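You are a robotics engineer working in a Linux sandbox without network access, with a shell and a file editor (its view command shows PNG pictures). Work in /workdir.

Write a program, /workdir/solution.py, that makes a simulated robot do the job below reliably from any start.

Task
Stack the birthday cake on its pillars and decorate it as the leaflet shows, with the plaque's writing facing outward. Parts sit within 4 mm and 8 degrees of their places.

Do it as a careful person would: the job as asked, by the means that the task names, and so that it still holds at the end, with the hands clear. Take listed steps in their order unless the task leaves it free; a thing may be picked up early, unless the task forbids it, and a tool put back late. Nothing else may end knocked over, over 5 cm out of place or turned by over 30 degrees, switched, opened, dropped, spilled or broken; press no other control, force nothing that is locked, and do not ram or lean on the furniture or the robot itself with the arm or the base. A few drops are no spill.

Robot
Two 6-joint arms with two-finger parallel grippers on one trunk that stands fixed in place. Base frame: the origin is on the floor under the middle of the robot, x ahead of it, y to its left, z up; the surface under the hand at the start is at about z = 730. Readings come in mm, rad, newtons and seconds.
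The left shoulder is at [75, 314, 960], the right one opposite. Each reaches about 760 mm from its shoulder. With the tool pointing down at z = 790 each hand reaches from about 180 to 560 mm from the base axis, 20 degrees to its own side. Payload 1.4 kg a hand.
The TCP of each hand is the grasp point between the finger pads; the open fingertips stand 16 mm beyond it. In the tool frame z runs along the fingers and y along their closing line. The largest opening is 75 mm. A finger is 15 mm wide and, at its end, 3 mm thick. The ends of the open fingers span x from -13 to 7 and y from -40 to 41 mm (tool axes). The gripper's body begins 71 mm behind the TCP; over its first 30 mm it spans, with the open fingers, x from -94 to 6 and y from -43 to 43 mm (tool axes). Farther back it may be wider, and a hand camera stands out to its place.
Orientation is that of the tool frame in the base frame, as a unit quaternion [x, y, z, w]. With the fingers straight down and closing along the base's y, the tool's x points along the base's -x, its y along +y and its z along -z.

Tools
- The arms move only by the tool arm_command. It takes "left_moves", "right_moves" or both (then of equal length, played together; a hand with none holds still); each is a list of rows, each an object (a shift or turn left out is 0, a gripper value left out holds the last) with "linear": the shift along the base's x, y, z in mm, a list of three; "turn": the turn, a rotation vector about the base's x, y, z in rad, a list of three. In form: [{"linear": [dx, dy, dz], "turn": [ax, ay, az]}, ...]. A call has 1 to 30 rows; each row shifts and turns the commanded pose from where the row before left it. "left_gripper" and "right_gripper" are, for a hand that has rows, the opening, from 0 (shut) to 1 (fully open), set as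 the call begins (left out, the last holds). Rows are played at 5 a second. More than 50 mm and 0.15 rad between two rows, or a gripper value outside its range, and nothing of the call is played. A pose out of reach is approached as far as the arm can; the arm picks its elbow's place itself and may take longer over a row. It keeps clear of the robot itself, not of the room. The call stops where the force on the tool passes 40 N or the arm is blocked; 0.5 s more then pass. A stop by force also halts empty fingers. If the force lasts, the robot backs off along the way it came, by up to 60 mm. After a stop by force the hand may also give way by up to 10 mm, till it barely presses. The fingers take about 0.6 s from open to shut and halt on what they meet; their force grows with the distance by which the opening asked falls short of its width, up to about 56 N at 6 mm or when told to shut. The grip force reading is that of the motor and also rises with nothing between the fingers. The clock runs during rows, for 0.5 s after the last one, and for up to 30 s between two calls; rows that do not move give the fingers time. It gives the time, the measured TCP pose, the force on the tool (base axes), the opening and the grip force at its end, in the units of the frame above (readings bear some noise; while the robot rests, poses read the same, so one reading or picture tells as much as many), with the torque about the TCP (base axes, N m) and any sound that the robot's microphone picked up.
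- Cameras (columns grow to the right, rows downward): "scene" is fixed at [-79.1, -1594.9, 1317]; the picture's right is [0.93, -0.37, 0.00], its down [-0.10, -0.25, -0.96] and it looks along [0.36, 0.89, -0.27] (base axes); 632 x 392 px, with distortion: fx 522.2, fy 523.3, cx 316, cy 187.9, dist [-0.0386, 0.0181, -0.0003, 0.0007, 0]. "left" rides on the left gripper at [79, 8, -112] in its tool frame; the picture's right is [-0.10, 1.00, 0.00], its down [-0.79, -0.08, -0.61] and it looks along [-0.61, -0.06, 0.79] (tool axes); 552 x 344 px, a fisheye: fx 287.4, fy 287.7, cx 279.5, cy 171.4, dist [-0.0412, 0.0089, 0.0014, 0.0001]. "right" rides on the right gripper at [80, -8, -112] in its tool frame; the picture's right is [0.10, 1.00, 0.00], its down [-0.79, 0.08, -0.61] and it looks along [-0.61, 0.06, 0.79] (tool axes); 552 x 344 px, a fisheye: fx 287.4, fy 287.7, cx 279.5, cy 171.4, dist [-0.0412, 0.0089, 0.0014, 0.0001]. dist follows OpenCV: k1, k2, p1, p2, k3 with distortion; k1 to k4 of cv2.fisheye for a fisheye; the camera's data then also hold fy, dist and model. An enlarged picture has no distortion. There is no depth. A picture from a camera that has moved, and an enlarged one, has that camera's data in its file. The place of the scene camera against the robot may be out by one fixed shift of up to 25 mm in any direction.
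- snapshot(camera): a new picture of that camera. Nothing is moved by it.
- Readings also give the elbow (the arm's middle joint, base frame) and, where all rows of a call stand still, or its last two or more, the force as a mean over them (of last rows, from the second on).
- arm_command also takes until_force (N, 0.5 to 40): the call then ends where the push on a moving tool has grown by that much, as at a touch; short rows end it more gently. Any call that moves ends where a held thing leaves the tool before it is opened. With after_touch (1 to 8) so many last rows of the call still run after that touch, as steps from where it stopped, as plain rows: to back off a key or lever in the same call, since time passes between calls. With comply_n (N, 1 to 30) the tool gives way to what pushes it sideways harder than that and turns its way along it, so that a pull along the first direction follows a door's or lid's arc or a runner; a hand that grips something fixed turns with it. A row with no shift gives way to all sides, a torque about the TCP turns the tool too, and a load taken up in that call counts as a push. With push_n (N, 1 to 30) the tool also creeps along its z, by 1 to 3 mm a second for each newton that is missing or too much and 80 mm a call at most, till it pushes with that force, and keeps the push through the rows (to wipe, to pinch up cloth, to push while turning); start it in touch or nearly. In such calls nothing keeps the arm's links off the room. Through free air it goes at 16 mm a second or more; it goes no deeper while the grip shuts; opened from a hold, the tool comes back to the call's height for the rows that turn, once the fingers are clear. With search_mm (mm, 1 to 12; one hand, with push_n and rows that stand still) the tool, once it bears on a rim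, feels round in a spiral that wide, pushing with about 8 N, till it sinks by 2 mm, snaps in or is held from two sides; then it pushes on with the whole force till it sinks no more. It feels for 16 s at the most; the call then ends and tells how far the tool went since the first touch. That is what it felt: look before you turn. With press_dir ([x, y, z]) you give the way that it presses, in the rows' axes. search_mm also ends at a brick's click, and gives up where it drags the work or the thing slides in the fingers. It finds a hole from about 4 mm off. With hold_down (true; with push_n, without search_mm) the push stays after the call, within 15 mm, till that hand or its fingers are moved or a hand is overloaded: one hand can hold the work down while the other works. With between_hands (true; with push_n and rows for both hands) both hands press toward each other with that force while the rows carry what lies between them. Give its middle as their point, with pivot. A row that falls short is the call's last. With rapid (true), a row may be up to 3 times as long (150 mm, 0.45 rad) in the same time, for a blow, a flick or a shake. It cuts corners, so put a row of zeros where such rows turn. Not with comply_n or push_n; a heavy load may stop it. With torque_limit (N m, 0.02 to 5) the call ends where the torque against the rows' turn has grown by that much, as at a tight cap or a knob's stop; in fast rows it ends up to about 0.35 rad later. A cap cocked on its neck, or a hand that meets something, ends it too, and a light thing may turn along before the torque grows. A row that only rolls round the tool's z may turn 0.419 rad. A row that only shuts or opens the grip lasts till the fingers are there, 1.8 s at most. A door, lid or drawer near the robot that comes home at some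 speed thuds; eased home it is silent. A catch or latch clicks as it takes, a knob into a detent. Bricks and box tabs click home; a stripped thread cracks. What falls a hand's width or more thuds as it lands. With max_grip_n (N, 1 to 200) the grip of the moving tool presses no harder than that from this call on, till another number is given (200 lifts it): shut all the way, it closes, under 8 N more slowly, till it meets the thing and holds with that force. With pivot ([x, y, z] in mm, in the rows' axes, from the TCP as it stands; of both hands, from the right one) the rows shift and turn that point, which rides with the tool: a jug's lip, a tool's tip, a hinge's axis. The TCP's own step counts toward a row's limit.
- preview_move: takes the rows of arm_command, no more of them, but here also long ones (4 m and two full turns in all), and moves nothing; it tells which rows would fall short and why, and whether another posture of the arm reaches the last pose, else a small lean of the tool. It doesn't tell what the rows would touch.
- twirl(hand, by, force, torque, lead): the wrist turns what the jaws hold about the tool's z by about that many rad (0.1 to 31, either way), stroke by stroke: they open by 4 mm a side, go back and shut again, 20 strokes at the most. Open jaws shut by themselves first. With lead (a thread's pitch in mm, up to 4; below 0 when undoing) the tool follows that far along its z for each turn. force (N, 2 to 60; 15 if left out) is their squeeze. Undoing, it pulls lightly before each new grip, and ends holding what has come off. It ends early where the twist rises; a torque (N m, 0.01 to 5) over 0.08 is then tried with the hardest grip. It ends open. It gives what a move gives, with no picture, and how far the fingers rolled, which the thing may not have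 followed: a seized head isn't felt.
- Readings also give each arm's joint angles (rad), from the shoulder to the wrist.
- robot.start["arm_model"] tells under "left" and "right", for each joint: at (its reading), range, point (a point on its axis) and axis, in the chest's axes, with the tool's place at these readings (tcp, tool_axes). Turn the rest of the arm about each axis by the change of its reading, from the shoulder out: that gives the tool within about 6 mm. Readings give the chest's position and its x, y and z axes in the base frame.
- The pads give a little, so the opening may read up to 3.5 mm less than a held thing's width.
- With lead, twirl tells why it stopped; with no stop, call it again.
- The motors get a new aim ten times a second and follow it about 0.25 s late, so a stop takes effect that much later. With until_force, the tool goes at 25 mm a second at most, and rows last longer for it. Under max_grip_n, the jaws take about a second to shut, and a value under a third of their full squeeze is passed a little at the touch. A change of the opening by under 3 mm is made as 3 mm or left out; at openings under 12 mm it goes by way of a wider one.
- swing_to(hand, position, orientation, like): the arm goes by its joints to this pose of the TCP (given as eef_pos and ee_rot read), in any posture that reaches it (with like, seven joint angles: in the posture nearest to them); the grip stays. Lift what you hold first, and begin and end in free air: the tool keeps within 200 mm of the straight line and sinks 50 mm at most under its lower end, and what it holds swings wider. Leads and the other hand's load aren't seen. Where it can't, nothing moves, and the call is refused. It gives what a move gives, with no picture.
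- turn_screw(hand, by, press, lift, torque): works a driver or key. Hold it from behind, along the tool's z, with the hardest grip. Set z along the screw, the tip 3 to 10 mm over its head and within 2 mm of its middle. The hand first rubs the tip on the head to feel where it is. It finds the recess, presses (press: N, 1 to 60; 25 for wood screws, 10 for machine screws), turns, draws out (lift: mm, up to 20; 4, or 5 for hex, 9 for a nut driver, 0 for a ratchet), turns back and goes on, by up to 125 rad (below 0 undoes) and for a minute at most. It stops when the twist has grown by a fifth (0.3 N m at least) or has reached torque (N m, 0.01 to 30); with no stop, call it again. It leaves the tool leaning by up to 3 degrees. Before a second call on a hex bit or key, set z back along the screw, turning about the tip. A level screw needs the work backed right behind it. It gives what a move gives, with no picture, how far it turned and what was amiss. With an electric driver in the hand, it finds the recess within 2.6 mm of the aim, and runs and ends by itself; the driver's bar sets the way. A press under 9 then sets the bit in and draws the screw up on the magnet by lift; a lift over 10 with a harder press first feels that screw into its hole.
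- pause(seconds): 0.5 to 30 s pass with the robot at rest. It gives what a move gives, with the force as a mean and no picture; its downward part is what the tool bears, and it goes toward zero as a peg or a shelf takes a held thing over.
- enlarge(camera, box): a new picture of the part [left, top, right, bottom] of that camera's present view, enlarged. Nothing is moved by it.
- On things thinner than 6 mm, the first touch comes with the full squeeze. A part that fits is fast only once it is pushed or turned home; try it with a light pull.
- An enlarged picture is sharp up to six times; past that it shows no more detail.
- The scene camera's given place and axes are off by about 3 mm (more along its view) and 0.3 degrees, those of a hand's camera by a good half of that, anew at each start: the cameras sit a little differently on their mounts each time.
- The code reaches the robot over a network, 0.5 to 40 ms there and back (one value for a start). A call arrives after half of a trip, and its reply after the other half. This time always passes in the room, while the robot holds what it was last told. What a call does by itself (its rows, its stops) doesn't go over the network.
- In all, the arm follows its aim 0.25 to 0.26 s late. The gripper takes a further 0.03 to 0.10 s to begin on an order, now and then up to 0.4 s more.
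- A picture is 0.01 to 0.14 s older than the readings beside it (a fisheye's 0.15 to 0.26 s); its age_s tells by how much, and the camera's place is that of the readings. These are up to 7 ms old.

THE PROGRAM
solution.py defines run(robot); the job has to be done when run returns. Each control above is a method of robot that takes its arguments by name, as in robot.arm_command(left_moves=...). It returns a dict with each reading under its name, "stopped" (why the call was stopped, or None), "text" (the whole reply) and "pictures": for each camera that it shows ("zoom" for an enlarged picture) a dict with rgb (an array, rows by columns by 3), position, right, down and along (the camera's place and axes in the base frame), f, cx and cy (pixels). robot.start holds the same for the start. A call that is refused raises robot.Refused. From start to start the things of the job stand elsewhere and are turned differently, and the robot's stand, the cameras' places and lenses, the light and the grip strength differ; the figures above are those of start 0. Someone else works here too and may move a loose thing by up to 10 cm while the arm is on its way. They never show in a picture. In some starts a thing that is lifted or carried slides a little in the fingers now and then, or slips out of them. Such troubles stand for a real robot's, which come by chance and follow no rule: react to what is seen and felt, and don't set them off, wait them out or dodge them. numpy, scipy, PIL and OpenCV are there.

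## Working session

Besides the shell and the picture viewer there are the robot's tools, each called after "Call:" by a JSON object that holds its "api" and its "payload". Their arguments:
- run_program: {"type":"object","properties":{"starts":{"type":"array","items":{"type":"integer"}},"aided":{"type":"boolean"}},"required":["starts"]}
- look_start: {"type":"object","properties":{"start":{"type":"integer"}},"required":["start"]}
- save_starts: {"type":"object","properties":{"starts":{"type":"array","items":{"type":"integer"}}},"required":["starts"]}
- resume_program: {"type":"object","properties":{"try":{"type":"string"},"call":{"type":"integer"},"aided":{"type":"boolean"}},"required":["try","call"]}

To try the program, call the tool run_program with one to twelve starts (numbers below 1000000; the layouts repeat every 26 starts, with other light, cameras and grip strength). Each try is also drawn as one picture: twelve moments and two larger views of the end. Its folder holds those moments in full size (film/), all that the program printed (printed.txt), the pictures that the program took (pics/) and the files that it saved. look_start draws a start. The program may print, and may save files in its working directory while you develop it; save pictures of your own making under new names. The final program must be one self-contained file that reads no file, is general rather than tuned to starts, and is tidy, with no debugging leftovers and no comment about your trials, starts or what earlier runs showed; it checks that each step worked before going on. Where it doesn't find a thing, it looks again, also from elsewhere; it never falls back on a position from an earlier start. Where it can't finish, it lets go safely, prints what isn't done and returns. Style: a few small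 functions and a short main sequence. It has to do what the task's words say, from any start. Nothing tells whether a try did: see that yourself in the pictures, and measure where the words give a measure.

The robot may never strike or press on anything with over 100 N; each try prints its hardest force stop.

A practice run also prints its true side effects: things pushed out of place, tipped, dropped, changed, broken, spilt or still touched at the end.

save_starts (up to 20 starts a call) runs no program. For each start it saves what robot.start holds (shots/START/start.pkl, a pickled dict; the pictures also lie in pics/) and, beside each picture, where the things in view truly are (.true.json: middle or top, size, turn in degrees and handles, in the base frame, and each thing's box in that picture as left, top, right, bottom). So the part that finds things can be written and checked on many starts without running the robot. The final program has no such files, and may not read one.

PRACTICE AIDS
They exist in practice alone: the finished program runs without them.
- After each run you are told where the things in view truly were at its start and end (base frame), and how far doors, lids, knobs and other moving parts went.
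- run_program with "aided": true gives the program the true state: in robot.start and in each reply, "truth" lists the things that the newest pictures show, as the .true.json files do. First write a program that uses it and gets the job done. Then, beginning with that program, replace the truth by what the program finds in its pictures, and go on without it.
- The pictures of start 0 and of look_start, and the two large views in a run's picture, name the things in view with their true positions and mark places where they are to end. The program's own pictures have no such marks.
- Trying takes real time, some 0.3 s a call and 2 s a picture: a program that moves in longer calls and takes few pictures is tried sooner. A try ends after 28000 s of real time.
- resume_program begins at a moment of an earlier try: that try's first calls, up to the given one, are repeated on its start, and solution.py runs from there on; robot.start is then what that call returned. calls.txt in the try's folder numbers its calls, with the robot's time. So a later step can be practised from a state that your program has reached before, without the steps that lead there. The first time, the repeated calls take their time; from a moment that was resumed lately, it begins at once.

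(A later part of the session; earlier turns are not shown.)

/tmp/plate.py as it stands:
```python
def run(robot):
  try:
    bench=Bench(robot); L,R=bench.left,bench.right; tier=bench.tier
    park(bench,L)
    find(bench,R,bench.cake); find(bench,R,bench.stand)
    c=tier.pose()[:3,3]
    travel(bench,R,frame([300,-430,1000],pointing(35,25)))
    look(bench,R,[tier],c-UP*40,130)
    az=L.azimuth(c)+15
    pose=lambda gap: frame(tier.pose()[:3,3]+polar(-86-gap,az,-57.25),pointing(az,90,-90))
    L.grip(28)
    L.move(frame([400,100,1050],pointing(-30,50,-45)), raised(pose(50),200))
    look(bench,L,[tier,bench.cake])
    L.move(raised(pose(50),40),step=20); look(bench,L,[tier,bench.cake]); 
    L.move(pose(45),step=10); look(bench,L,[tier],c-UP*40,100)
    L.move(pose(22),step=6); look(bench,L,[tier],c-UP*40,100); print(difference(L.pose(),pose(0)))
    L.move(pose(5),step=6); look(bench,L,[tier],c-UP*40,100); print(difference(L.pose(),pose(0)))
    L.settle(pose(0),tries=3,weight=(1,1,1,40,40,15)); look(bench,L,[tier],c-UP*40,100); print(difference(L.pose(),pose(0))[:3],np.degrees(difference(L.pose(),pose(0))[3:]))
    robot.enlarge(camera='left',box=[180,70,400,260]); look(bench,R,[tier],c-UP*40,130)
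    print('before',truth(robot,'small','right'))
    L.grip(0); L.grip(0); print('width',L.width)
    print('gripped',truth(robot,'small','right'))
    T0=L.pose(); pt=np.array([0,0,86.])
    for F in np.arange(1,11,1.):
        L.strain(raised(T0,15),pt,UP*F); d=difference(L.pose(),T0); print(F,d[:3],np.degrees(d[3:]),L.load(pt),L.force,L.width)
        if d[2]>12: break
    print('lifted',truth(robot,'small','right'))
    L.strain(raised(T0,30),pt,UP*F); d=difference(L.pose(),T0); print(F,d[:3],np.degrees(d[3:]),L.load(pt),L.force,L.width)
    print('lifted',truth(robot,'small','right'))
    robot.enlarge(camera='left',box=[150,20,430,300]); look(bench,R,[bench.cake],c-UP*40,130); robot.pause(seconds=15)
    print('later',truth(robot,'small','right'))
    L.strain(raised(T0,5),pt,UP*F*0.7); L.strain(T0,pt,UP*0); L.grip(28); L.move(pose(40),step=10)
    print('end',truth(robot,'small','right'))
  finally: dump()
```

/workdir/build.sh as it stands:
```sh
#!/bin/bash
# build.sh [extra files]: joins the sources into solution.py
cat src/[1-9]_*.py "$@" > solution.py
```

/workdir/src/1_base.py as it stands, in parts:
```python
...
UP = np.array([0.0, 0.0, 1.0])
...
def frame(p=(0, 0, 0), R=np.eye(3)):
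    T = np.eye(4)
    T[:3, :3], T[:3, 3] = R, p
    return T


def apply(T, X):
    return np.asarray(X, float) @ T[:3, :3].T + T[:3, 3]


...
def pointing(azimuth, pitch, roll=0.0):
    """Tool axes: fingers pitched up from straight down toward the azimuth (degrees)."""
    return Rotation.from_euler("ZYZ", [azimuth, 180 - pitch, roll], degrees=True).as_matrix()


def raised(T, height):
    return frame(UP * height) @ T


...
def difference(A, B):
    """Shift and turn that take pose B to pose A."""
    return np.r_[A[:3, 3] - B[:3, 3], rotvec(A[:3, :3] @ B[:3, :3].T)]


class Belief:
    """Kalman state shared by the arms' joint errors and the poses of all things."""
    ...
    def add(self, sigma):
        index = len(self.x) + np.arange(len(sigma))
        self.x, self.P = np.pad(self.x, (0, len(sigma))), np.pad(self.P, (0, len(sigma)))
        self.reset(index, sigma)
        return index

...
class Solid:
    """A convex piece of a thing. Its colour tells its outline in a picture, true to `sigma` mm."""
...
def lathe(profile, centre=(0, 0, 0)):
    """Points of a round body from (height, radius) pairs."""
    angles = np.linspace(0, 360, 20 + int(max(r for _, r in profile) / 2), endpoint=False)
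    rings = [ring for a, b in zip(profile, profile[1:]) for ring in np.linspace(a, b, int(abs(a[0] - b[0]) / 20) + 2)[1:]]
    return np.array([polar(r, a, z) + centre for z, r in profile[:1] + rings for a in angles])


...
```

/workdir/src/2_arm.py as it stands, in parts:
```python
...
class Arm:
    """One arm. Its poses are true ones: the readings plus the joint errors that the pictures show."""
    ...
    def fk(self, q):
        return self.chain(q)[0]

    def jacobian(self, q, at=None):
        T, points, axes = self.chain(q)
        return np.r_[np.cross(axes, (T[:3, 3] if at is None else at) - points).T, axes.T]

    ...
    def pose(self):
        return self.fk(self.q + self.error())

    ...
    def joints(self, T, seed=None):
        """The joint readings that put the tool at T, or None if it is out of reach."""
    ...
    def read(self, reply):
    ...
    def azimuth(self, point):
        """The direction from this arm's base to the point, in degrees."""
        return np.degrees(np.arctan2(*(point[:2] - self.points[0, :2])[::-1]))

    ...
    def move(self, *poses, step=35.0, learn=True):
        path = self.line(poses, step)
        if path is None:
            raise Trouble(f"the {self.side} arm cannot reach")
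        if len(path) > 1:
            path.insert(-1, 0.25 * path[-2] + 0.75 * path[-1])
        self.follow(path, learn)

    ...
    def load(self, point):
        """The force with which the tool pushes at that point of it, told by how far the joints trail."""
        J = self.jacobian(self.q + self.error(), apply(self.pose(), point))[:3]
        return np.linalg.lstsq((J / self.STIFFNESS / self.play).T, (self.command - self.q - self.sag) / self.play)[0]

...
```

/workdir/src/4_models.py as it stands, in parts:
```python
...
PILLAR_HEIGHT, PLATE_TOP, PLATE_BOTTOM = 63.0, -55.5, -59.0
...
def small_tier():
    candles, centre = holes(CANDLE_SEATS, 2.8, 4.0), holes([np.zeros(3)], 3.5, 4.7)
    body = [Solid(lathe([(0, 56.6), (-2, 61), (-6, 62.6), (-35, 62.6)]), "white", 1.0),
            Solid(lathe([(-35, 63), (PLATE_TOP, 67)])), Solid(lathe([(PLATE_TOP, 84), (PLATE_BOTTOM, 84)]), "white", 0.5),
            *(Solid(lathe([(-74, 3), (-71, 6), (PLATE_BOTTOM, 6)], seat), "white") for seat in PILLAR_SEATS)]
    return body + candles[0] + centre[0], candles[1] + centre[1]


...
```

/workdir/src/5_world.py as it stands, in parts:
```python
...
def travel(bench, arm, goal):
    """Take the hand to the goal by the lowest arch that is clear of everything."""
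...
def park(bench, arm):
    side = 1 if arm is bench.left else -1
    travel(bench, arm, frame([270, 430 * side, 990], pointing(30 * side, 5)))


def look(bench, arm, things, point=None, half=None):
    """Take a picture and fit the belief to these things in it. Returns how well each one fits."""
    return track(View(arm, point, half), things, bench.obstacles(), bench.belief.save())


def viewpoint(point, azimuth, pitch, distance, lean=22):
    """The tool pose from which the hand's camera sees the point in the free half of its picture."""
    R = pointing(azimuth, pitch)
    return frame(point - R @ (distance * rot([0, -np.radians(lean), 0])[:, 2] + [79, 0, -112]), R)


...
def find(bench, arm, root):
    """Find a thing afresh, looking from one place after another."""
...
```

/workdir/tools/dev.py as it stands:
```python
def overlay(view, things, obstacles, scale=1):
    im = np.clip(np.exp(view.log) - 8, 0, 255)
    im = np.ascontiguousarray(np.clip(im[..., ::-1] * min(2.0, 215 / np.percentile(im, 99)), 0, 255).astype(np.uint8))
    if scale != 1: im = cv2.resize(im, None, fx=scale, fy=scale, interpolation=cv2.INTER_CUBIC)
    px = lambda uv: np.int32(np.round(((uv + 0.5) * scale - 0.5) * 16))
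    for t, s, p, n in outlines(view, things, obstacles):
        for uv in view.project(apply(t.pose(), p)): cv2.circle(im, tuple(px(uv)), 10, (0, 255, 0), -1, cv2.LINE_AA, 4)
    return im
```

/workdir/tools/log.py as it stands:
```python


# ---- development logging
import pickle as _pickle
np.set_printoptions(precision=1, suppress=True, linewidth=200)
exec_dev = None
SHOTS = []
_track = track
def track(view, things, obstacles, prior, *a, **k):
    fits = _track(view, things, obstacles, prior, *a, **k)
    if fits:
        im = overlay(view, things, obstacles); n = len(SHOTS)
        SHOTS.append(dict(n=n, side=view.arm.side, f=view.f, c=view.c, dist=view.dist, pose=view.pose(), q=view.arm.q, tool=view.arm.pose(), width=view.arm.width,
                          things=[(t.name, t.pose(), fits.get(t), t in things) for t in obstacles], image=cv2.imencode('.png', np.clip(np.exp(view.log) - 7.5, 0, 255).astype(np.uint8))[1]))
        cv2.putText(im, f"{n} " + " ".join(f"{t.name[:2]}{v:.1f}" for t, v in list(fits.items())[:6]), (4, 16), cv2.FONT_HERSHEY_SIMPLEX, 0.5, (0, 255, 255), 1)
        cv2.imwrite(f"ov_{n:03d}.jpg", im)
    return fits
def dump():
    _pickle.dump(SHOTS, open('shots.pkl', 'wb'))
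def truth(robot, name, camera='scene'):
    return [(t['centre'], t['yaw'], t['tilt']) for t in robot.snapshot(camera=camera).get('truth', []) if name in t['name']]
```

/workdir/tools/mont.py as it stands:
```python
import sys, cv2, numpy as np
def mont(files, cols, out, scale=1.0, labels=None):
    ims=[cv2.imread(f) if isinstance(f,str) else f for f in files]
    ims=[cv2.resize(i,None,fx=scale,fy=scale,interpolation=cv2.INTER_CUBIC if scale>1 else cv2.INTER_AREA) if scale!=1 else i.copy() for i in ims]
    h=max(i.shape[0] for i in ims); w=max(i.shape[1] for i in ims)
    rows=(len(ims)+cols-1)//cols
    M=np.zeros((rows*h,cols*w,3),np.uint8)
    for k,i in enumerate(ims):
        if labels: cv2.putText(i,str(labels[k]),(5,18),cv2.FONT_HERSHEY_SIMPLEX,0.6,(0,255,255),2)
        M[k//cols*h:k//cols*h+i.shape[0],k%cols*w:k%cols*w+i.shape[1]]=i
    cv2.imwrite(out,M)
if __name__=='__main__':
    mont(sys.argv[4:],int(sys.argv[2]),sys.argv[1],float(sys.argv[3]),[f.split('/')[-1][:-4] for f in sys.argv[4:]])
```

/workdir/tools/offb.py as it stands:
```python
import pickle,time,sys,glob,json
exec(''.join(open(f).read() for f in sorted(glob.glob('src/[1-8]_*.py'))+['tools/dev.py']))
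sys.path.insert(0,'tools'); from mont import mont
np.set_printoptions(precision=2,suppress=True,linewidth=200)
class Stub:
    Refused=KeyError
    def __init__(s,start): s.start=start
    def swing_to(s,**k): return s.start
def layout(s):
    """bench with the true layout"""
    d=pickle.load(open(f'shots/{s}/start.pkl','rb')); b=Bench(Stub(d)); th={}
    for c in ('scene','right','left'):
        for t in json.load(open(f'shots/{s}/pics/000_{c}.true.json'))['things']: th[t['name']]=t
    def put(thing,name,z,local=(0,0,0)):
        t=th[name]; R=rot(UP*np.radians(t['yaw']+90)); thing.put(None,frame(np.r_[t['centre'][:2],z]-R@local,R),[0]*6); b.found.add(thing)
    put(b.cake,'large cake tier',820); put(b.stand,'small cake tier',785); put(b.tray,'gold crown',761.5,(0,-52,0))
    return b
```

View /tmp/m.png

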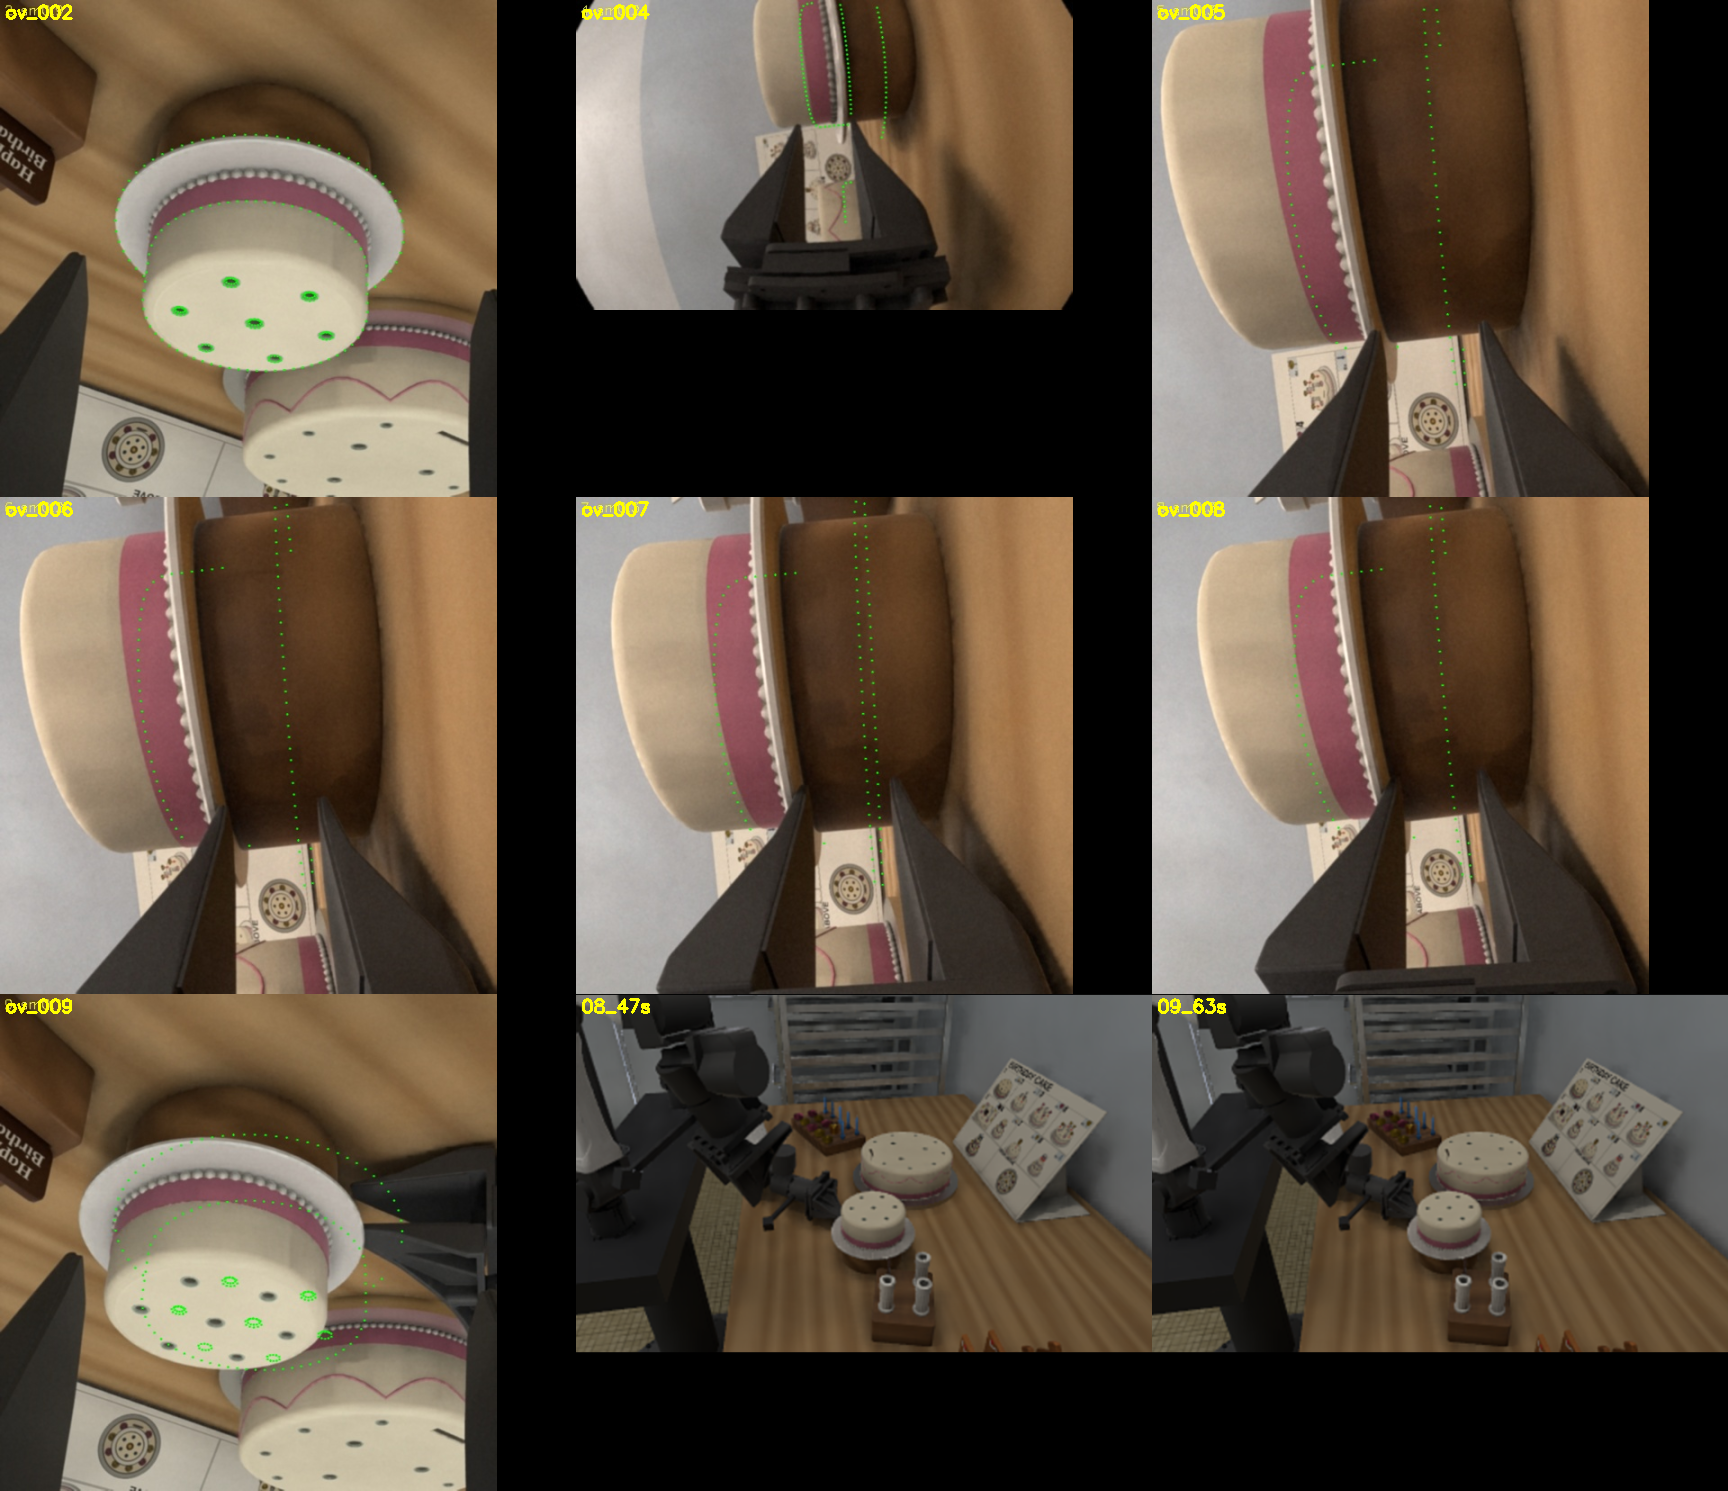

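```bash
cd /workdir; python3 - <<'EOF'
s=open('src/4_models.py').read()
s=s.replace('''Solid(lathe([(-35, 63), (PLATE_TOP, 67)])), Solid''','''Solid(lathe([(-35, 63), (-51, 63)]), "pink", 0.6), Solid(lathe([(-51, 67), (PLATE_TOP, 67)])), Solid''')
open('src/4_models.py','w').write(s)
s=open('/tmp/plate.py').read()
s=s.replace("    park(bench,L)\n    find(bench,R,bench.cake); find(bench,R,bench.stand)\n","""    park(bench,R); find(bench,L,bench.tray); find(bench,L,bench.cake)
    for az_,p_,d_ in ((-20,35,260),(-50,40,200)):
        travel(bench,L,viewpoint(bench.cake.pose()[:3,3],az_,p_,d_)); look(bench,L,[bench.cake])
    park(bench,L)
    find(bench,R,bench.cake); find(bench,R,bench.stand)
""")
s=s.replace("    L.move(frame([400,100,1050],pointing(-30,50,-45)), raised(pose(50),200))\n    look(bench,L,[tier,bench.cake])\n","""    L.move(frame([400,100,1050],pointing(-30,50,-45)), frame(pose(50)[:3,3]+UP*150,pointing(az,65,-70)))
    look(bench,L,[tier,bench.cake])
""").replace("L.move(raised(pose(50),40),step=20)","L.move(raised(pose(40),40),step=20)").replace("pose(45)","pose(40)")
s=s.replace("az=L.azimuth(c)+15","az=L.azimuth(c)+20")
open('/tmp/plate.py','w').write(s)
EOF
./build.sh tools/dev.py tools/log.py /tmp/plate.py
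```

```text
(no output)
```

Call:
{"api": "run_program", "payload": {"starts": [38], "aided": true}}

```text
start 38: the program crashed; ended at 17 s after 9 calls; force stops 0; side effects: none; picture: runs/020_start38/film.png
truly, at the start (base frame, mm): large cake tier middle [630.0, -40.0, 775.0], turned -94.0 degrees; small cake tier middle [558.0, -297.0, 807.0], turned -93.0 degrees; pink sugar rose middle [507.0, 382.0, 760.0], turned -101.0 degrees; yellow sugar rose middle [497.0, 331.0, 760.0], turned -101.0 degrees; pink sugar rose middle [487.0, 280.0, 760.0], turned -101.0 degrees; yellow sugar rose middle [477.0, 229.0, 760.0], turned -101.0 degrees; yellow sugar rose middle [468.0, 178.0, 760.0], turned -101.0 degrees; pink sugar rose middle [557.0, 372.0, 760.0], turned -101.0 degrees; yellow sugar rose middle [547.0, 321.0, 760.0], turned -101.0 degrees; pink sugar rose middle [537.0, 270.0, 760.0], turned -101.0 degrees; gold crown middle [527.0, 219.0, 765.0], turned -101.0 degrees; blue candle middle [518.0, 168.0, 782.0], turned -101.0 degrees; blue candle middle [607.0, 363.0, 782.0], turned -101.0 degrees; blue candle middle [597.0, 311.0, 782.0], turned -101.0 degrees; blue candle middle [587.0, 260.0, 782.0], turned -101.0 degrees; blue candle middle [577.0, 209.0, 782.0], turned -101.0 degrees
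truly, at the end (base frame, mm): large cake tier middle [630.0, -40.0, 775.0], turned -94.0 degrees; small cake tier middle [558.0, -297.0, 807.0], turned -93.0 degrees; pink sugar rose middle [507.0, 382.0, 760.0], turned -101.0 degrees; yellow sugar rose middle [497.0, 331.0, 760.0], turned -101.0 degrees; pink sugar rose middle [487.0, 280.0, 760.0], turned -101.0 degrees; yellow sugar rose middle [477.0, 229.0, 760.0], turned -101.0 degrees; yellow sugar rose middle [468.0, 178.0, 760.0], turned -101.0 degrees; pink sugar rose middle [557.0, 372.0, 760.0], turned -101.0 degrees; yellow sugar rose middle [547.0, 321.0, 760.0], turned -101.0 degrees; pink sugar rose middle [537.0, 270.0, 760.0], turned -101.0 degrees; gold crown middle [527.0, 219.0, 765.0], turned -101.0 degrees; blue candle middle [518.0, 168.0, 782.0], turned -101.0 degrees; blue candle middle [607.0, 363.0, 782.0], turned -101.0 degrees; blue candle middle [597.0, 311.0, 782.0], turned -101.0 degrees; blue candle middle [587.0, 260.0, 782.0], turned -101.0 degrees; blue candle middle [577.0, 209.0, 782.0], turned -101.0 degrees
Traceback (most recent call last):
  File "solution.py", line 973, in run
    travel(bench,L,viewpoint(bench.cake.pose()[:3,3],az_,p_,d_)); look(bench,L,[bench.cake])
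    ~~~~~~^^^^^^^^^^^^^^^^^^^^^^^^^^^^^^^^^^^^^^^^^^^^^^^^^^^^^^
  File "solution.py", line 734, in travel
    raise Trouble(f"the {arm.side} arm cannot reach")
<run_path>.Trouble: the left arm cannot reach
```

```bash
cd /workdir; cat >> tools/offb.py <<'EOF'

class Fake:
    """ideal robot for dry runs"""
    Refused=KeyError
    def __init__(s,start): s.start=start; s.time=0; s.calls=0
    def swing_to(s,**k): raise KeyError
    def snapshot(s,**k): return {}
    enlarge=pause=snapshot
def dry(s):
    """bench whose arms go exactly where they are told"""
    global look,recognise,View
    b=layout(s); b.log=[]
    def send(arm,commands,**o):
        for c in commands:
            b.log.append((arm,np.array(c)))
        arm.command=arm.q=np.array(commands[-1]); arm.robot.time+=len(commands)*0.2+0.5
        g=o.get(arm.side+'_gripper')
        if g is not None:
            arm.width=75*g; arm.body[0].base,arm.body[1].base=frame([0,arm.width/2,0]),frame([0,-arm.width/2,0])
    Arm.send=send
    for a in (b.left,b.right): a.play=np.full(6,1e-9); a.robot=Fake(a.robot.start); a.STIFFNESS=np.full(6,1e12)
    look=lambda bench,arm,things,*a,**k:{t:1.0 for t in things}
    View=lambda *a,**k:None
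    truth={t:t.pose() for t in (b.cake,b.stand,b.tray,b.block)}
    def recognise(bench,view,root,*a,**k):
        if root not in seen: root.put(None,truth[root],[0]*6); seen.add(root)
        return True
    seen=set()
    return b
EOF
python3 - <<'EOF'
s=open('/tmp/plate.py').read()
s=s.replace("((-20,35,260),(-50,40,200))","((-20,40,300),(-45,45,260))")
open('/tmp/plate.py','w').write(s)
EOF
cat > /tmp/t.py <<'EOF'
exec(open('tools/offb.py').read())
exec(open('/tmp/plate.py').read())
B=Bench
for s in (12,24,22,20,13):
    Bench=B; b=dry(s); Bench=lambda r:b; dump=lambda:0; truth=lambda *a:0; print_=print; print=lambda *a:0
    b.left.force=0
    try: run(b.left.robot); print_(s,'ok')
    except Trouble as e:
        import traceback; print_(s,e,traceback.extract_tb(e.__traceback__)[1].lineno)
    print=print_
EOF
python3 /tmp/t.py
```

```text
12 ok
24 ok
22 the left arm cannot reach 18
20 ok
13 ok
```

```bash
cd /workdir; ./build.sh tools/dev.py tools/log.py /tmp/plate.py
```

```text
(no output)
```

Call:
{"api": "run_program", "payload": {"starts": [38,46], "aided": true}}

```text
start 38: the program crashed; ended at 74 s after 46 calls; force stops 0; side effects: cake high broken; cake high is still touched; picture: runs/021_start38/film.png
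truly, at the start (base frame, mm): large cake tier middle [630.0, -40.0, 775.0], turned -94.0 degrees; small cake tier middle [558.0, -297.0, 807.0], turned -93.0 degrees; pink sugar rose middle [507.0, 382.0, 760.0], turned -101.0 degrees; yellow sugar rose middle [497.0, 331.0, 760.0], turned -101.0 degrees; pink sugar rose middle [487.0, 280.0, 760.0], turned -101.0 degrees; yellow sugar rose middle [477.0, 229.0, 760.0], turned -101.0 degrees; yellow sugar rose middle [468.0, 178.0, 760.0], turned -101.0 degrees; pink sugar rose middle [557.0, 372.0, 760.0], turned -101.0 degrees; yellow sugar rose middle [547.0, 321.0, 760.0], turned -101.0 degrees; pink sugar rose middle [537.0, 270.0, 760.0], turned -101.0 degrees; gold crown middle [527.0, 219.0, 765.0], turned -101.0 degrees; blue candle middle [518.0, 168.0, 782.0], turned -101.0 degrees; blue candle middle [607.0, 363.0, 782.0], turned -101.0 degrees; blue candle middle [597.0, 311.0, 782.0], turned -101.0 degrees; blue candle middle [587.0, 260.0, 782.0], turned -101.0 degrees; blue candle middle [577.0, 209.0, 782.0], turned -101.0 degrees
truly, at the end (base frame, mm): large cake tier middle [630.0, -40.0, 775.0], turned -94.0 degrees; small cake tier middle [556.0, -295.0, 807.0], turned -93.0 degrees; pink sugar rose middle [507.0, 382.0, 760.0], turned -101.0 degrees; yellow sugar rose middle [497.0, 331.0, 760.0], turned -101.0 degrees; pink sugar rose middle [487.0, 280.0, 760.0], turned -101.0 degrees; yellow sugar rose middle [477.0, 229.0, 760.0], turned -101.0 degrees; yellow sugar rose middle [468.0, 178.0, 760.0], turned -101.0 degrees; pink sugar rose middle [557.0, 372.0, 760.0], turned -101.0 degrees; yellow sugar rose middle [547.0, 321.0, 760.0], turned -101.0 degrees; pink sugar rose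 middle [537.0, 270.0, 760.0], turned -101.0 degrees; gold crown middle [527.0, 219.0, 765.0], turned -101.0 degrees; blue candle middle [518.0, 168.0, 782.0], turned -101.0 degrees; blue candle middle [607.0, 363.0, 782.0], turned -101.0 degrees; blue candle middle [597.0, 311.0, 782.0], turned -101.0 degrees; blue candle middle [587.0, 260.0, 782.0], turned -101.0 degrees; blue candle middle [577.0, 209.0, 782.0], turned -101.0 degrees
[-19.7   9.    3.9  -0.   -0.   -0. ]
[-5.1  2.1 -1.3  0.   0.   0. ]
[-0.3 -0.8  2.4] [ 0.  -0.1 -1.9]
before [([558.0, -297.0, 807.0], -93.0, 0)]
width 1.9
gripped [([558.0, -296.0, 806.0], -93.0, 0)]
1.0 [-0.1  1.9  2.9] [0. 0. 0.] [-1.1  1.   0.7] [ 4.1 -4.4 -3.7] 1.9
2.0 [0.1 2.  3.8] [-0.  -0.1  0. ] [-1.   1.   1.7] [ 2.6 -3.4 -4.7] 1.9
3.0 [0.2 1.9 5. ] [-0.2 -0.2  0.1] [-0.7  0.6  2.6] [ 2.3 -2.2 -3.7] 1.9
4.0 [0.6 2.  6.2] [-0.3 -0.2  0.1] [-0.9  0.8  3.6] [ 2.2 -3.  -6.8] 1.9
Traceback (most recent call last):
  File "solution.py", line 995, in run
    L.strain(raised(T0,15),pt,UP*F); d=difference(L.pose(),T0); print(F,d[:3],np.degrees(d[3:]),L.load(pt),L.force,L.width)
    ~~~~~~~~^^^^^^^^^^^^^^^^^^^^^^^
  File "solution.py", line 375, in strain
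    self.send(np.linspace(self.command, q + self.sag + J.T @ force / self.STIFFNESS, 5)[1:])
    ~~~~~~~~~^^^^^^^^^^^^^^^^^^^^^^^^^^^^^^^^^^^^^^^^^^^^^^^^^^^^^^^^^^^^^^^^^^^^^^^^^^^^^^^
  File "solution.py", line 296, in send
    raise Trouble(f"the {self.side} arm was stopped ({reply['stopped'] or 'out of reach'})")
<run_path>.Trouble: the left arm was stopped (stopped in row 4 (left hand): the arm was blocked; the commanded pose is now the measured one)

start 46: the program crashed; ended at 71 s after 43 calls; force stops 0; side effects: cake high broken; cake high is still touched; picture: runs/021_start46/film.png
truly, at the start (base frame, mm): large cake tier middle [636.0, -35.0, 775.0], turned -84.0 degrees; small cake tier middle [535.0, -292.0, 807.0], turned -88.0 degrees; pink sugar rose middle [474.0, 408.0, 760.0], turned -96.0 degrees; yellow sugar rose middle [468.0, 356.0, 760.0], turned -96.0 degrees; pink sugar rose middle [463.0, 305.0, 760.0], turned -96.0 degrees; yellow sugar rose middle [457.0, 253.0, 760.0], turned -96.0 degrees; yellow sugar rose middle [452.0, 201.0, 760.0], turned -96.0 degrees; pink sugar rose middle [524.0, 403.0, 760.0], turned -96.0 degrees; yellow sugar rose middle [519.0, 351.0, 760.0], turned -96.0 degrees; pink sugar rose middle [513.0, 299.0, 760.0], turned -96.0 degrees; gold crown middle [508.0, 248.0, 765.0], turned -96.0 degrees; blue candle middle [502.0, 196.0, 782.0], turned -96.0 degrees; blue candle middle [575.0, 397.0, 782.0], turned -96.0 degrees; blue candle middle [569.0, 346.0, 782.0], turned -96.0 degrees; blue candle middle [564.0, 294.0, 782.0], turned -96.0 degrees; blue candle middle [558.0, 242.0, 782.0], turned -96.0 degrees
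truly, at the end (base frame, mm): large cake tier middle [636.0, -35.0, 775.0], turned -84.0 degrees; small cake tier middle [537.0, -292.0, 807.0], turned -87.0 degrees; pink sugar rose middle [474.0, 408.0, 760.0], turned -96.0 degrees; yellow sugar rose middle [468.0, 356.0, 760.0], turned -96.0 degrees; pink sugar rose middle [463.0, 305.0, 760.0], turned -96.0 degrees; yellow sugar rose middle [457.0, 253.0, 760.0], turned -96.0 degrees; yellow sugar rose middle [452.0, 201.0, 760.0], turned -96.0 degrees; pink sugar rose middle [524.0, 403.0, 760.0], turned -96.0 degrees; yellow sugar rose middle [519.0, 351.0, 760.0], turned -96.0 degrees; pink sugar rose middle [513.0, 299.0, 760.0], turned -96.0 degrees; gold crown middle [508.0, 248.0, 765.0], turned -96.0 degrees; blue candle middle [502.0, 196.0, 782.0], turned -96.0 degrees; blue candle middle [553.0, 190.0, 782.0], turned -96.0 degrees; chocolate plaque middle [542.0, -453.0, 792.0], turned -106.0 degrees; white pillar middle [526.0, -511.0, 789.0], turned -106.0 degrees; white pillar middle [596.0, -468.0, 789.0], turned -106.0 degrees
[-19.1   9.9   4.5  -0.   -0.   -0. ]
[-4.8  3.3 -0.3  0.   0.   0. ]
[-1.2 -0.8  0.9] [-0.2  0.6  0.4]
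before [([537.0, -293.0, 807.0], -87.0, 0)]
width 2.0
gripped [([538.0, -294.0, 807.0], -87.0, 1)]
1.0 [-1.2 -0.   3.5] [ 0.  -0.2 -0.2] [-0.9  1.   0.7] [ 4.3 -5.3 -4.5] 2.0
2.0 [-1.3  0.1  4.9] [-0.  -0.3 -0.2] [-0.5  0.7  1.6] [ 4.  -5.7 -5. ] 2.0
Traceback (most recent call last):
  File "solution.py", line 995, in run
    L.strain(raised(T0,15),pt,UP*F); d=difference(L.pose(),T0); print(F,d[:3],np.degrees(d[3:]),L.load(pt),L.force,L.width)
    ~~~~~~~~^^^^^^^^^^^^^^^^^^^^^^^
  File "solution.py", line 375, in strain
    self.send(np.linspace(self.command, q + self.sag + J.T @ force / self.STIFFNESS, 5)[1:])
    ~~~~~~~~~^^^^^^^^^^^^^^^^^^^^^^^^^^^^^^^^^^^^^^^^^^^^^^^^^^^^^^^^^^^^^^^^^^^^^^^^^^^^^^^
  File "solution.py", line 296, in send
    raise Trouble(f"the {self.side} arm was stopped ({reply['stopped'] or 'out of reach'})")
<run_path>.Trouble: the left arm was stopped (stopped in row 4 (left hand): the arm was blocked; the commanded pose is now the measured one)
```

```bash
cd /workdir; tail -22 runs/021_start46/calls.txt | cut -c1-260; ls runs/021_start46/pics | tail -14; ls runs/021_start46/; python3 tools/mont.py /tmp/m.png 3 0.9 runs/021_start46/ov_01{0,2,3}.jpg runs/021_start38/ov_01{0,2,3}.jpg
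```

```text
22 51.0 s arm_command
23 51.1 s snapshot
24 54.0 s arm_command
25 54.0 s enlarge
26 56.4 s arm_command
27 56.4 s enlarge
28 58.3 s arm_command
29 58.4 s enlarge
30 60.1 s arm_command
31 61.2 s arm_command
32 62.3 s arm_command
33 62.4 s enlarge
34 62.5 s enlarge
35 62.6 s enlarge
36 62.9 s snapshot
37 64.4 s arm_command
38 65.8 s arm_command
39 65.8 s snapshot
40 67.1 s arm_command
41 68.4 s arm_command
42 70.3 s arm_command
43 71.0 s swing_to
035_zoom.json
035_zoom.png
037_zoom.json
037_zoom.png
042_zoom.json
042_zoom.png
043_zoom.json
043_zoom.png
044_zoom.json
044_zoom.png
045_right.json
045_right.png
049_right.json
049_right.png
calls.txt
film
film.png
ov_000.jpg
ov_001.jpg
ov_002.jpg
ov_003.jpg
ov_004.jpg
ov_005.jpg
ov_006.jpg
ov_007.jpg
ov_008.jpg
ov_009.jpg
ov_010.jpg
ov_011.jpg
ov_012.jpg
ov_013.jpg
pics
printed.txt
shots.pkl
solution.py
```

View /tmp/m.png

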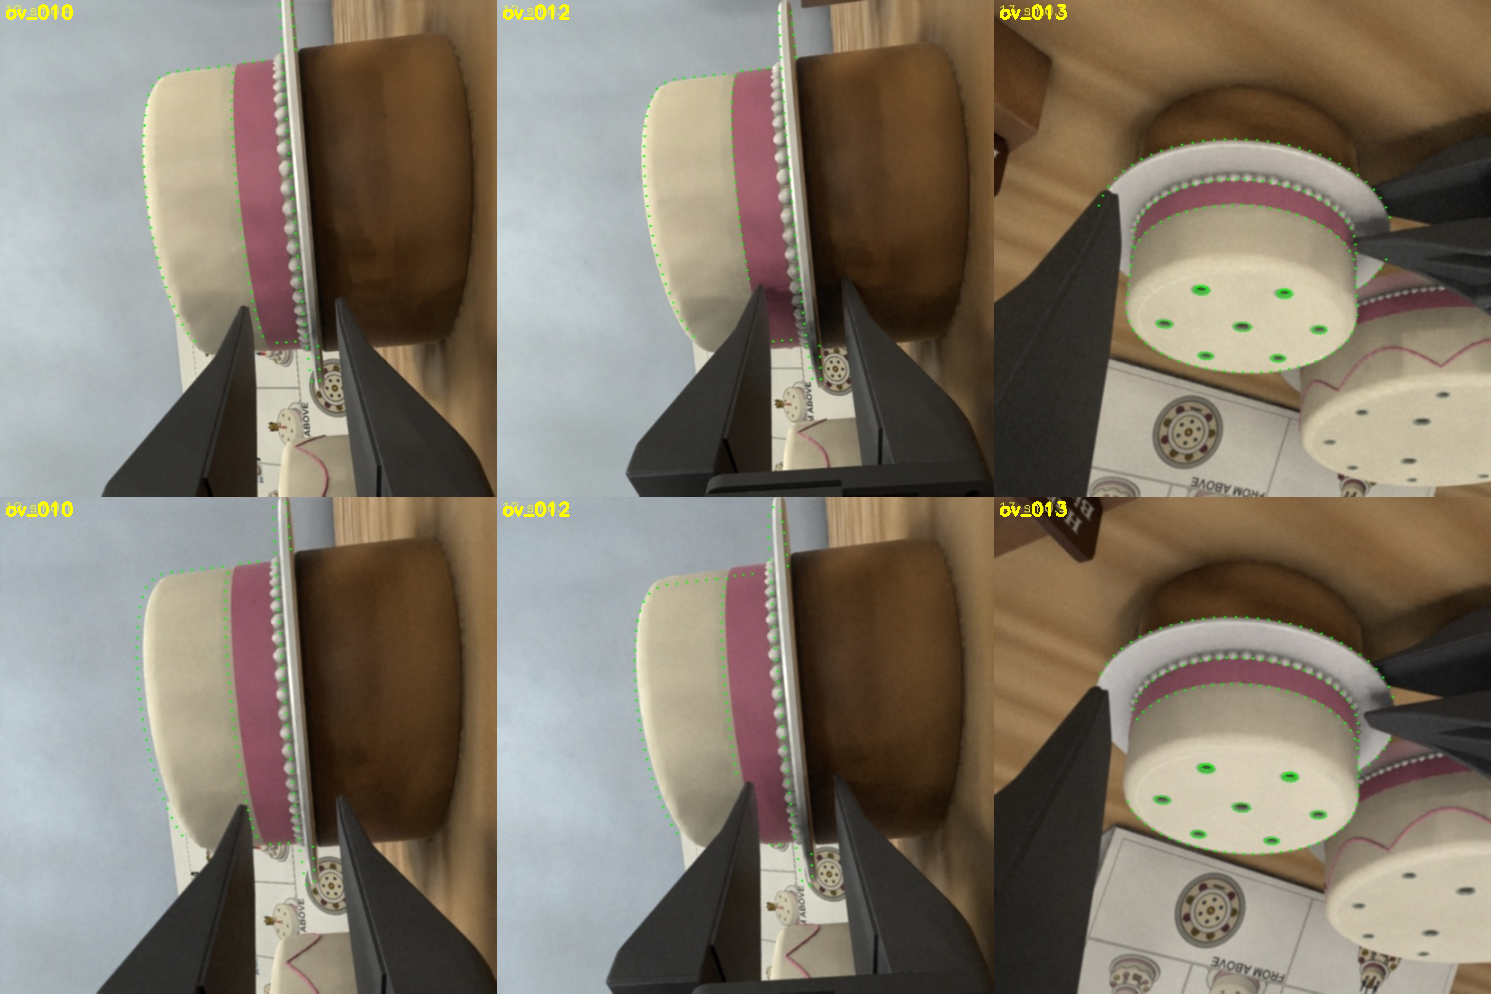

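```bash
cd /workdir; tail -16 runs/021_start38/calls.txt; cat > solution.py <<'EOF'
import numpy as np
np.set_printoptions(precision=2, suppress=True, linewidth=200)
Z={"linear":[0,0,0]}
def show(tag,r,robot,tr=True):
    t=[(t['centre'],t['yaw'],t['tilt']) for t in robot.snapshot(camera='right').get('truth',[]) if 'small' in t['name']] if tr else ''
    print(tag,r['left_eef_pos'],r['left_gripper_width'],r['left_finger_force'],r['left_wrist_force'],r['left_moment'],t,r['stopped'])
def run(robot):
    r=robot.arm_command(left_moves=[Z]*5,left_gripper=7/75); show('7mm',r,robot)
    for k in range(12):
        r=robot.arm_command(left_moves=[{"linear":[0,0,2.5]}]*3+[Z]*2); show(k,r,robot,k%2)
    robot.enlarge(camera='left',box=[150,20,430,300])
EOF
```

```text
31 60.2 s arm_command
32 61.8 s arm_command
33 63.1 s arm_command
34 63.1 s enlarge
35 63.4 s enlarge
36 63.4 s enlarge
37 63.7 s snapshot
38 65.3 s arm_command
39 66.6 s arm_command
40 66.6 s snapshot
41 67.9 s arm_command
42 69.2 s arm_command
43 70.6 s arm_command
44 71.9 s arm_command
45 73.7 s arm_command
46 74.4 s swing_to
```

Call:
{"api": "resume_program", "payload": {"try": "021_start38", "call": 37, "aided": true}}

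```text
start 38: the program ran to its end; ended at 84 s after 21 calls; force stops 0; side effects: none; picture: runs/022_start38/film.png
truly, at the start (base frame, mm): large cake tier middle [630.0, -40.0, 775.0], turned -94.0 degrees; small cake tier middle [558.0, -297.0, 807.0], turned -93.0 degrees; pink sugar rose middle [507.0, 382.0, 760.0], turned -101.0 degrees; yellow sugar rose middle [497.0, 331.0, 760.0], turned -101.0 degrees; pink sugar rose middle [487.0, 280.0, 760.0], turned -101.0 degrees; yellow sugar rose middle [477.0, 229.0, 760.0], turned -101.0 degrees; yellow sugar rose middle [468.0, 178.0, 760.0], turned -101.0 degrees; pink sugar rose middle [557.0, 372.0, 760.0], turned -101.0 degrees; yellow sugar rose middle [547.0, 321.0, 760.0], turned -101.0 degrees; pink sugar rose middle [537.0, 270.0, 760.0], turned -101.0 degrees; gold crown middle [527.0, 219.0, 765.0], turned -101.0 degrees; blue candle middle [518.0, 168.0, 782.0], turned -101.0 degrees; blue candle middle [607.0, 363.0, 782.0], turned -101.0 degrees; blue candle middle [597.0, 311.0, 782.0], turned -101.0 degrees; blue candle middle [587.0, 260.0, 782.0], turned -101.0 degrees; blue candle middle [577.0, 209.0, 782.0], turned -101.0 degrees
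truly, at the end (base frame, mm): large cake tier middle [630.0, -40.0, 775.0], turned -94.0 degrees; small cake tier middle [559.0, -298.0, 807.0], turned -93.0 degrees; pink sugar rose middle [507.0, 382.0, 760.0], turned -101.0 degrees; yellow sugar rose middle [477.0, 229.0, 760.0], turned -101.0 degrees; yellow sugar rose middle [468.0, 178.0, 760.0], turned -101.0 degrees; pink sugar rose middle [557.0, 372.0, 760.0], turned -101.0 degrees; blue candle middle [518.0, 168.0, 782.0], turned -101.0 degrees; blue candle middle [607.0, 363.0, 782.0], turned -101.0 degrees; blue candle middle [587.0, 260.0, 782.0], turned -101.0 degrees; blue candle middle [577.0, 209.0, 782.0], turned -101.0 degrees; chocolate plaque middle [459.0, -448.0, 792.0], turned -117.0 degrees; white pillar middle [432.0, -501.0, 789.0], turned -117.0 degrees; white pillar middle [509.0, -473.0, 789.0], turned -117.0 degrees; white pillar middle [481.0, -527.0, 789.0], turned -117.0 degrees; round wooden block middle [558.0, -297.0, 757.0], turned -93.0 degrees; pillar holder middle [470.0, -487.0, 755.0], turned -117.0 degrees
7mm [479.8, -254.3, 790.3] 6.5 0.0 [-0.9, 3.2, 2.0] [-0.03, -0.05, -0.02] [([558.0, -296.0, 807.0], -93.0, 0)] None
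0 [479.7, -254.4, 791.2] 6.5 0.0 [1.2, -0.5, -0.4] [-0.03, -0.03, -0.03]  None
1 [479.2, -253.8, 790.0] 6.5 1.0 [3.5, -2.4, -1.1] [0.04, 0.0, -0.07] [([558.0, -296.0, 807.0], -93.0, 0)] None
2 [477.8, -251.5, 790.4] 6.5 0.4 [3.3, -3.4, -2.7] [0.01, -0.01, -0.03]  None
3 [476.5, -250.1, 791.4] 6.5 0.0 [1.8, -3.0, -2.5] [-0.01, -0.03, 0.03] [([558.0, -296.0, 807.0], -93.0, 0)] None
4 [476.3, -249.6, 793.7] 6.5 0.5 [2.2, -2.3, -2.6] [-0.04, -0.04, -0.05]  None
5 [476.0, -248.9, 794.2] 6.5 0.0 [2.0, -3.3, -3.2] [-0.07, -0.04, -0.02] [([558.0, -296.0, 807.0], -93.0, 0)] None
6 [475.0, -247.8, 794.9] 6.5 0.7 [2.5, -3.0, -4.6] [-0.06, 0.0, -0.06]  None
7 [474.0, -246.7, 795.5] 6.5 0.1 [2.1, -2.6, -4.2] [0.0, 0.0, -0.07] [([557.0, -296.0, 807.0], -94.0, 0)] None
8 [473.9, -246.6, 797.7] 6.5 0.7 [2.0, -3.1, -5.6] [-0.02, -0.01, 0.0]  None
9 [477.3, -251.2, 828.7] 6.5 0.0 [0.5, -1.5, -2.6] [0.09, 0.03, 0.04] [([559.0, -298.0, 807.0], -93.0, 0)] None
10 [477.2, -251.6, 835.5] 6.5 0.0 [2.3, -2.3, -1.5] [-0.01, -0.01, -0.03]  None
11 [477.4, -252.0, 847.2] 6.5 0.1 [1.5, -1.9, -2.5] [0.03, 0.0, -0.02] [([559.0, -298.0, 807.0], -93.0, 0)] None
```

```bash
cd /workdir; cat > tools/raw.py <<'EOF'
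# raw.py LAYOUT body.py : solution for resumed experiments with a bare left arm
import sys,pickle,glob
d=pickle.load(open(f'shots/{sys.argv[1]}/start.pkl','rb'))
src=''.join(open(f).read() for f in sorted(glob.glob('src/[1-2]_*.py')))
src+=f'''
np.set_printoptions(precision=1, suppress=True, linewidth=200)
MODEL={ {k:d[k] for k in ("arm_model","chest position")}!r}
def bare(robot,side='left'):
    r=robot.pause(seconds=0.5); robot.start=dict(r,**MODEL)
    class A(Arm):
        def synchronise(s):
            if hasattr(s,'command'): Arm.synchronise(s)
    return A(robot,side,Belief())
def tr(robot,name='small'):
    return [(t['centre'],t['yaw'],t['tilt']) for t in robot.snapshot(camera='right').get('truth',[]) if name in t['name']]
'''.replace('array(','np.array(')+open(sys.argv[2]).read()
open('solution.py','w').write(src)
EOF
cat > /tmp/e.py <<'EOF'
def run(robot):
    L=bare(robot); L.command=L.q; L.synchronise(); T0=L.pose(); pt=np.array([0,0,86.])
    def go(h,F,n=4):
        q=L.joints(raised(T0,h)); J=L.jacobian(q,apply(raised(T0,h),pt))[:3]
        try: L.send(list(np.linspace(L.command,q+J.T@(UP*F)/L.STIFFNESS,n+1)[1:]))
        except Trouble as e: print(e)
        d=difference(L.pose(),T0); print(h,F,d[:3],np.degrees(d[3:]),L.load(pt),L.force,L.width,'lag',difference(L.fk(L.command),L.pose())[:3],tr(robot))
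    go(10,4,8); go(20,6,6); go(30,7); go(45,7); go(30,6); go(20,6)
    robot.enlarge(camera='left',box=[150,20,430,300])
EOF
python3 tools/raw.py 12 /tmp/e.py; grep -n MODEL= solution.py | cut -c1-200
```

```text
381:MODEL={'arm_model': {'left': {'at': [-0.69132, 0.08168, 0.0, 1.75598, 1.30638, 1.57813, -0.67771], 'range': [[-2.58309, 3.01942], [-1.53589, 2.05949], [0.0, 0.0], [0.03491, 3.05433], [-1.53589, 1.
```

Call:
{"api": "resume_program", "payload": {"try": "021_start38", "call": 39, "aided": true}}

```text
start 38: the program ran to its end; ended at 84 s after 20 calls; force stops 0; side effects: cake high broken; cake high is still touched; picture: runs/023_start38/film.png
truly, at the start (base frame, mm): large cake tier middle [630.0, -40.0, 775.0], turned -94.0 degrees; small cake tier middle [558.0, -297.0, 807.0], turned -93.0 degrees; pink sugar rose middle [507.0, 382.0, 760.0], turned -101.0 degrees; yellow sugar rose middle [497.0, 331.0, 760.0], turned -101.0 degrees; pink sugar rose middle [487.0, 280.0, 760.0], turned -101.0 degrees; yellow sugar rose middle [477.0, 229.0, 760.0], turned -101.0 degrees; yellow sugar rose middle [468.0, 178.0, 760.0], turned -101.0 degrees; pink sugar rose middle [557.0, 372.0, 760.0], turned -101.0 degrees; yellow sugar rose middle [547.0, 321.0, 760.0], turned -101.0 degrees; pink sugar rose middle [537.0, 270.0, 760.0], turned -101.0 degrees; gold crown middle [527.0, 219.0, 765.0], turned -101.0 degrees; blue candle middle [518.0, 168.0, 782.0], turned -101.0 degrees; blue candle middle [607.0, 363.0, 782.0], turned -101.0 degrees; blue candle middle [597.0, 311.0, 782.0], turned -101.0 degrees; blue candle middle [587.0, 260.0, 782.0], turned -101.0 degrees; blue candle middle [577.0, 209.0, 782.0],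 turned -101.0 degrees
truly, at the end (base frame, mm): large cake tier middle [630.0, -40.0, 775.0], turned -94.0 degrees; small cake tier middle [557.0, -297.0, 811.0], turned -94.0 degrees; pink sugar rose middle [507.0, 382.0, 760.0], turned -101.0 degrees; yellow sugar rose middle [497.0, 331.0, 760.0], turned -101.0 degrees; pink sugar rose middle [487.0, 280.0, 760.0], turned -101.0 degrees; pink sugar rose middle [557.0, 372.0, 760.0], turned -101.0 degrees; yellow sugar rose middle [547.0, 321.0, 760.0], turned -101.0 degrees; pink sugar rose middle [537.0, 270.0, 760.0], turned -101.0 degrees; gold crown middle [527.0, 219.0, 765.0], turned -101.0 degrees; blue candle middle [607.0, 363.0, 782.0], turned -101.0 degrees; blue candle middle [597.0, 311.0, 782.0], turned -101.0 degrees; blue candle middle [587.0, 260.0, 782.0], turned -101.0 degrees; blue candle middle [577.0, 209.0, 782.0], turned -101.0 degrees; chocolate plaque middle [459.0, -448.0, 792.0], turned -117.0 degrees; white pillar middle [432.0, -501.0, 789.0], turned -117.0 degrees; white pillar middle [509.0, -473.0, 789.0], turned -117.0 degrees
10 4 [0.6 0.8 4.8] [-0.7 -0.5  0.2] [-1.   0.9  3.4] [ 3.1 -4.4 -7. ] 1.9 lag [ 2.9 -5.5 73.5] [([557.0, -296.0, 806.0], -93.0, 0)]
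the left arm was stopped (stopped in row 6 (left hand): the arm was blocked; the commanded pose is now the measured one)
20 6 [-1.2  3.   2.5] [0.4 0.3 0. ] [ 0.  -0.   0.1] [ 0.7 -1.  -1.1] 1.9 lag [ 0.4 -0.1  1.7] [([556.0, -294.0, 807.0], -93.0, 1)]
the left arm was stopped (stopped in row 4 (left hand): the arm was blocked; the commanded pose is now the measured one)
30 7 [0.6 1.3 8.6] [2.5 1.6 0. ] [-0.5  0.6  0.2] [ 0.5 -1.1 -2. ] 1.9 lag [0.2 0.  1.8] [([557.0, -297.0, 810.0], -94.0, 3)]
the left arm was stopped (stopped in row 4 (left hand): the arm was blocked; the commanded pose is now the measured one)
45 7 [-0.1  2.3 12.6] [ 3.8  2.  -0. ] [-0.1  0.1  0.4] [ 0.3 -1.  -1.5] 1.9 lag [ 0.9 -0.8  6.7] [([557.0, -296.0, 812.0], -94.0, 5)]
the left arm was stopped (stopped in row 4 (left hand): the arm was blocked; the commanded pose is now the measured one)
30 6 [-0.7  3.1 11.8] [ 3.7  2.  -0. ] [-0.2  0.2  0.2] [ 1.1 -1.1 -1.6] 1.9 lag [ 0.2 -0.2  2.1] [([556.0, -296.0, 811.0], -94.0, 5)]
the left arm was stopped (stopped in row 4 (left hand): the arm was blocked; the commanded pose is now the measured one)
20 6 [ 0.6  1.3 12.6] [ 3.7  2.  -0. ] [-0.5  0.5  0.6] [ 0.1 -1.7 -2.4] 1.9 lag [ 0.5 -0.9  7.4] [([557.0, -297.0, 812.0], -94.0, 5)]
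```

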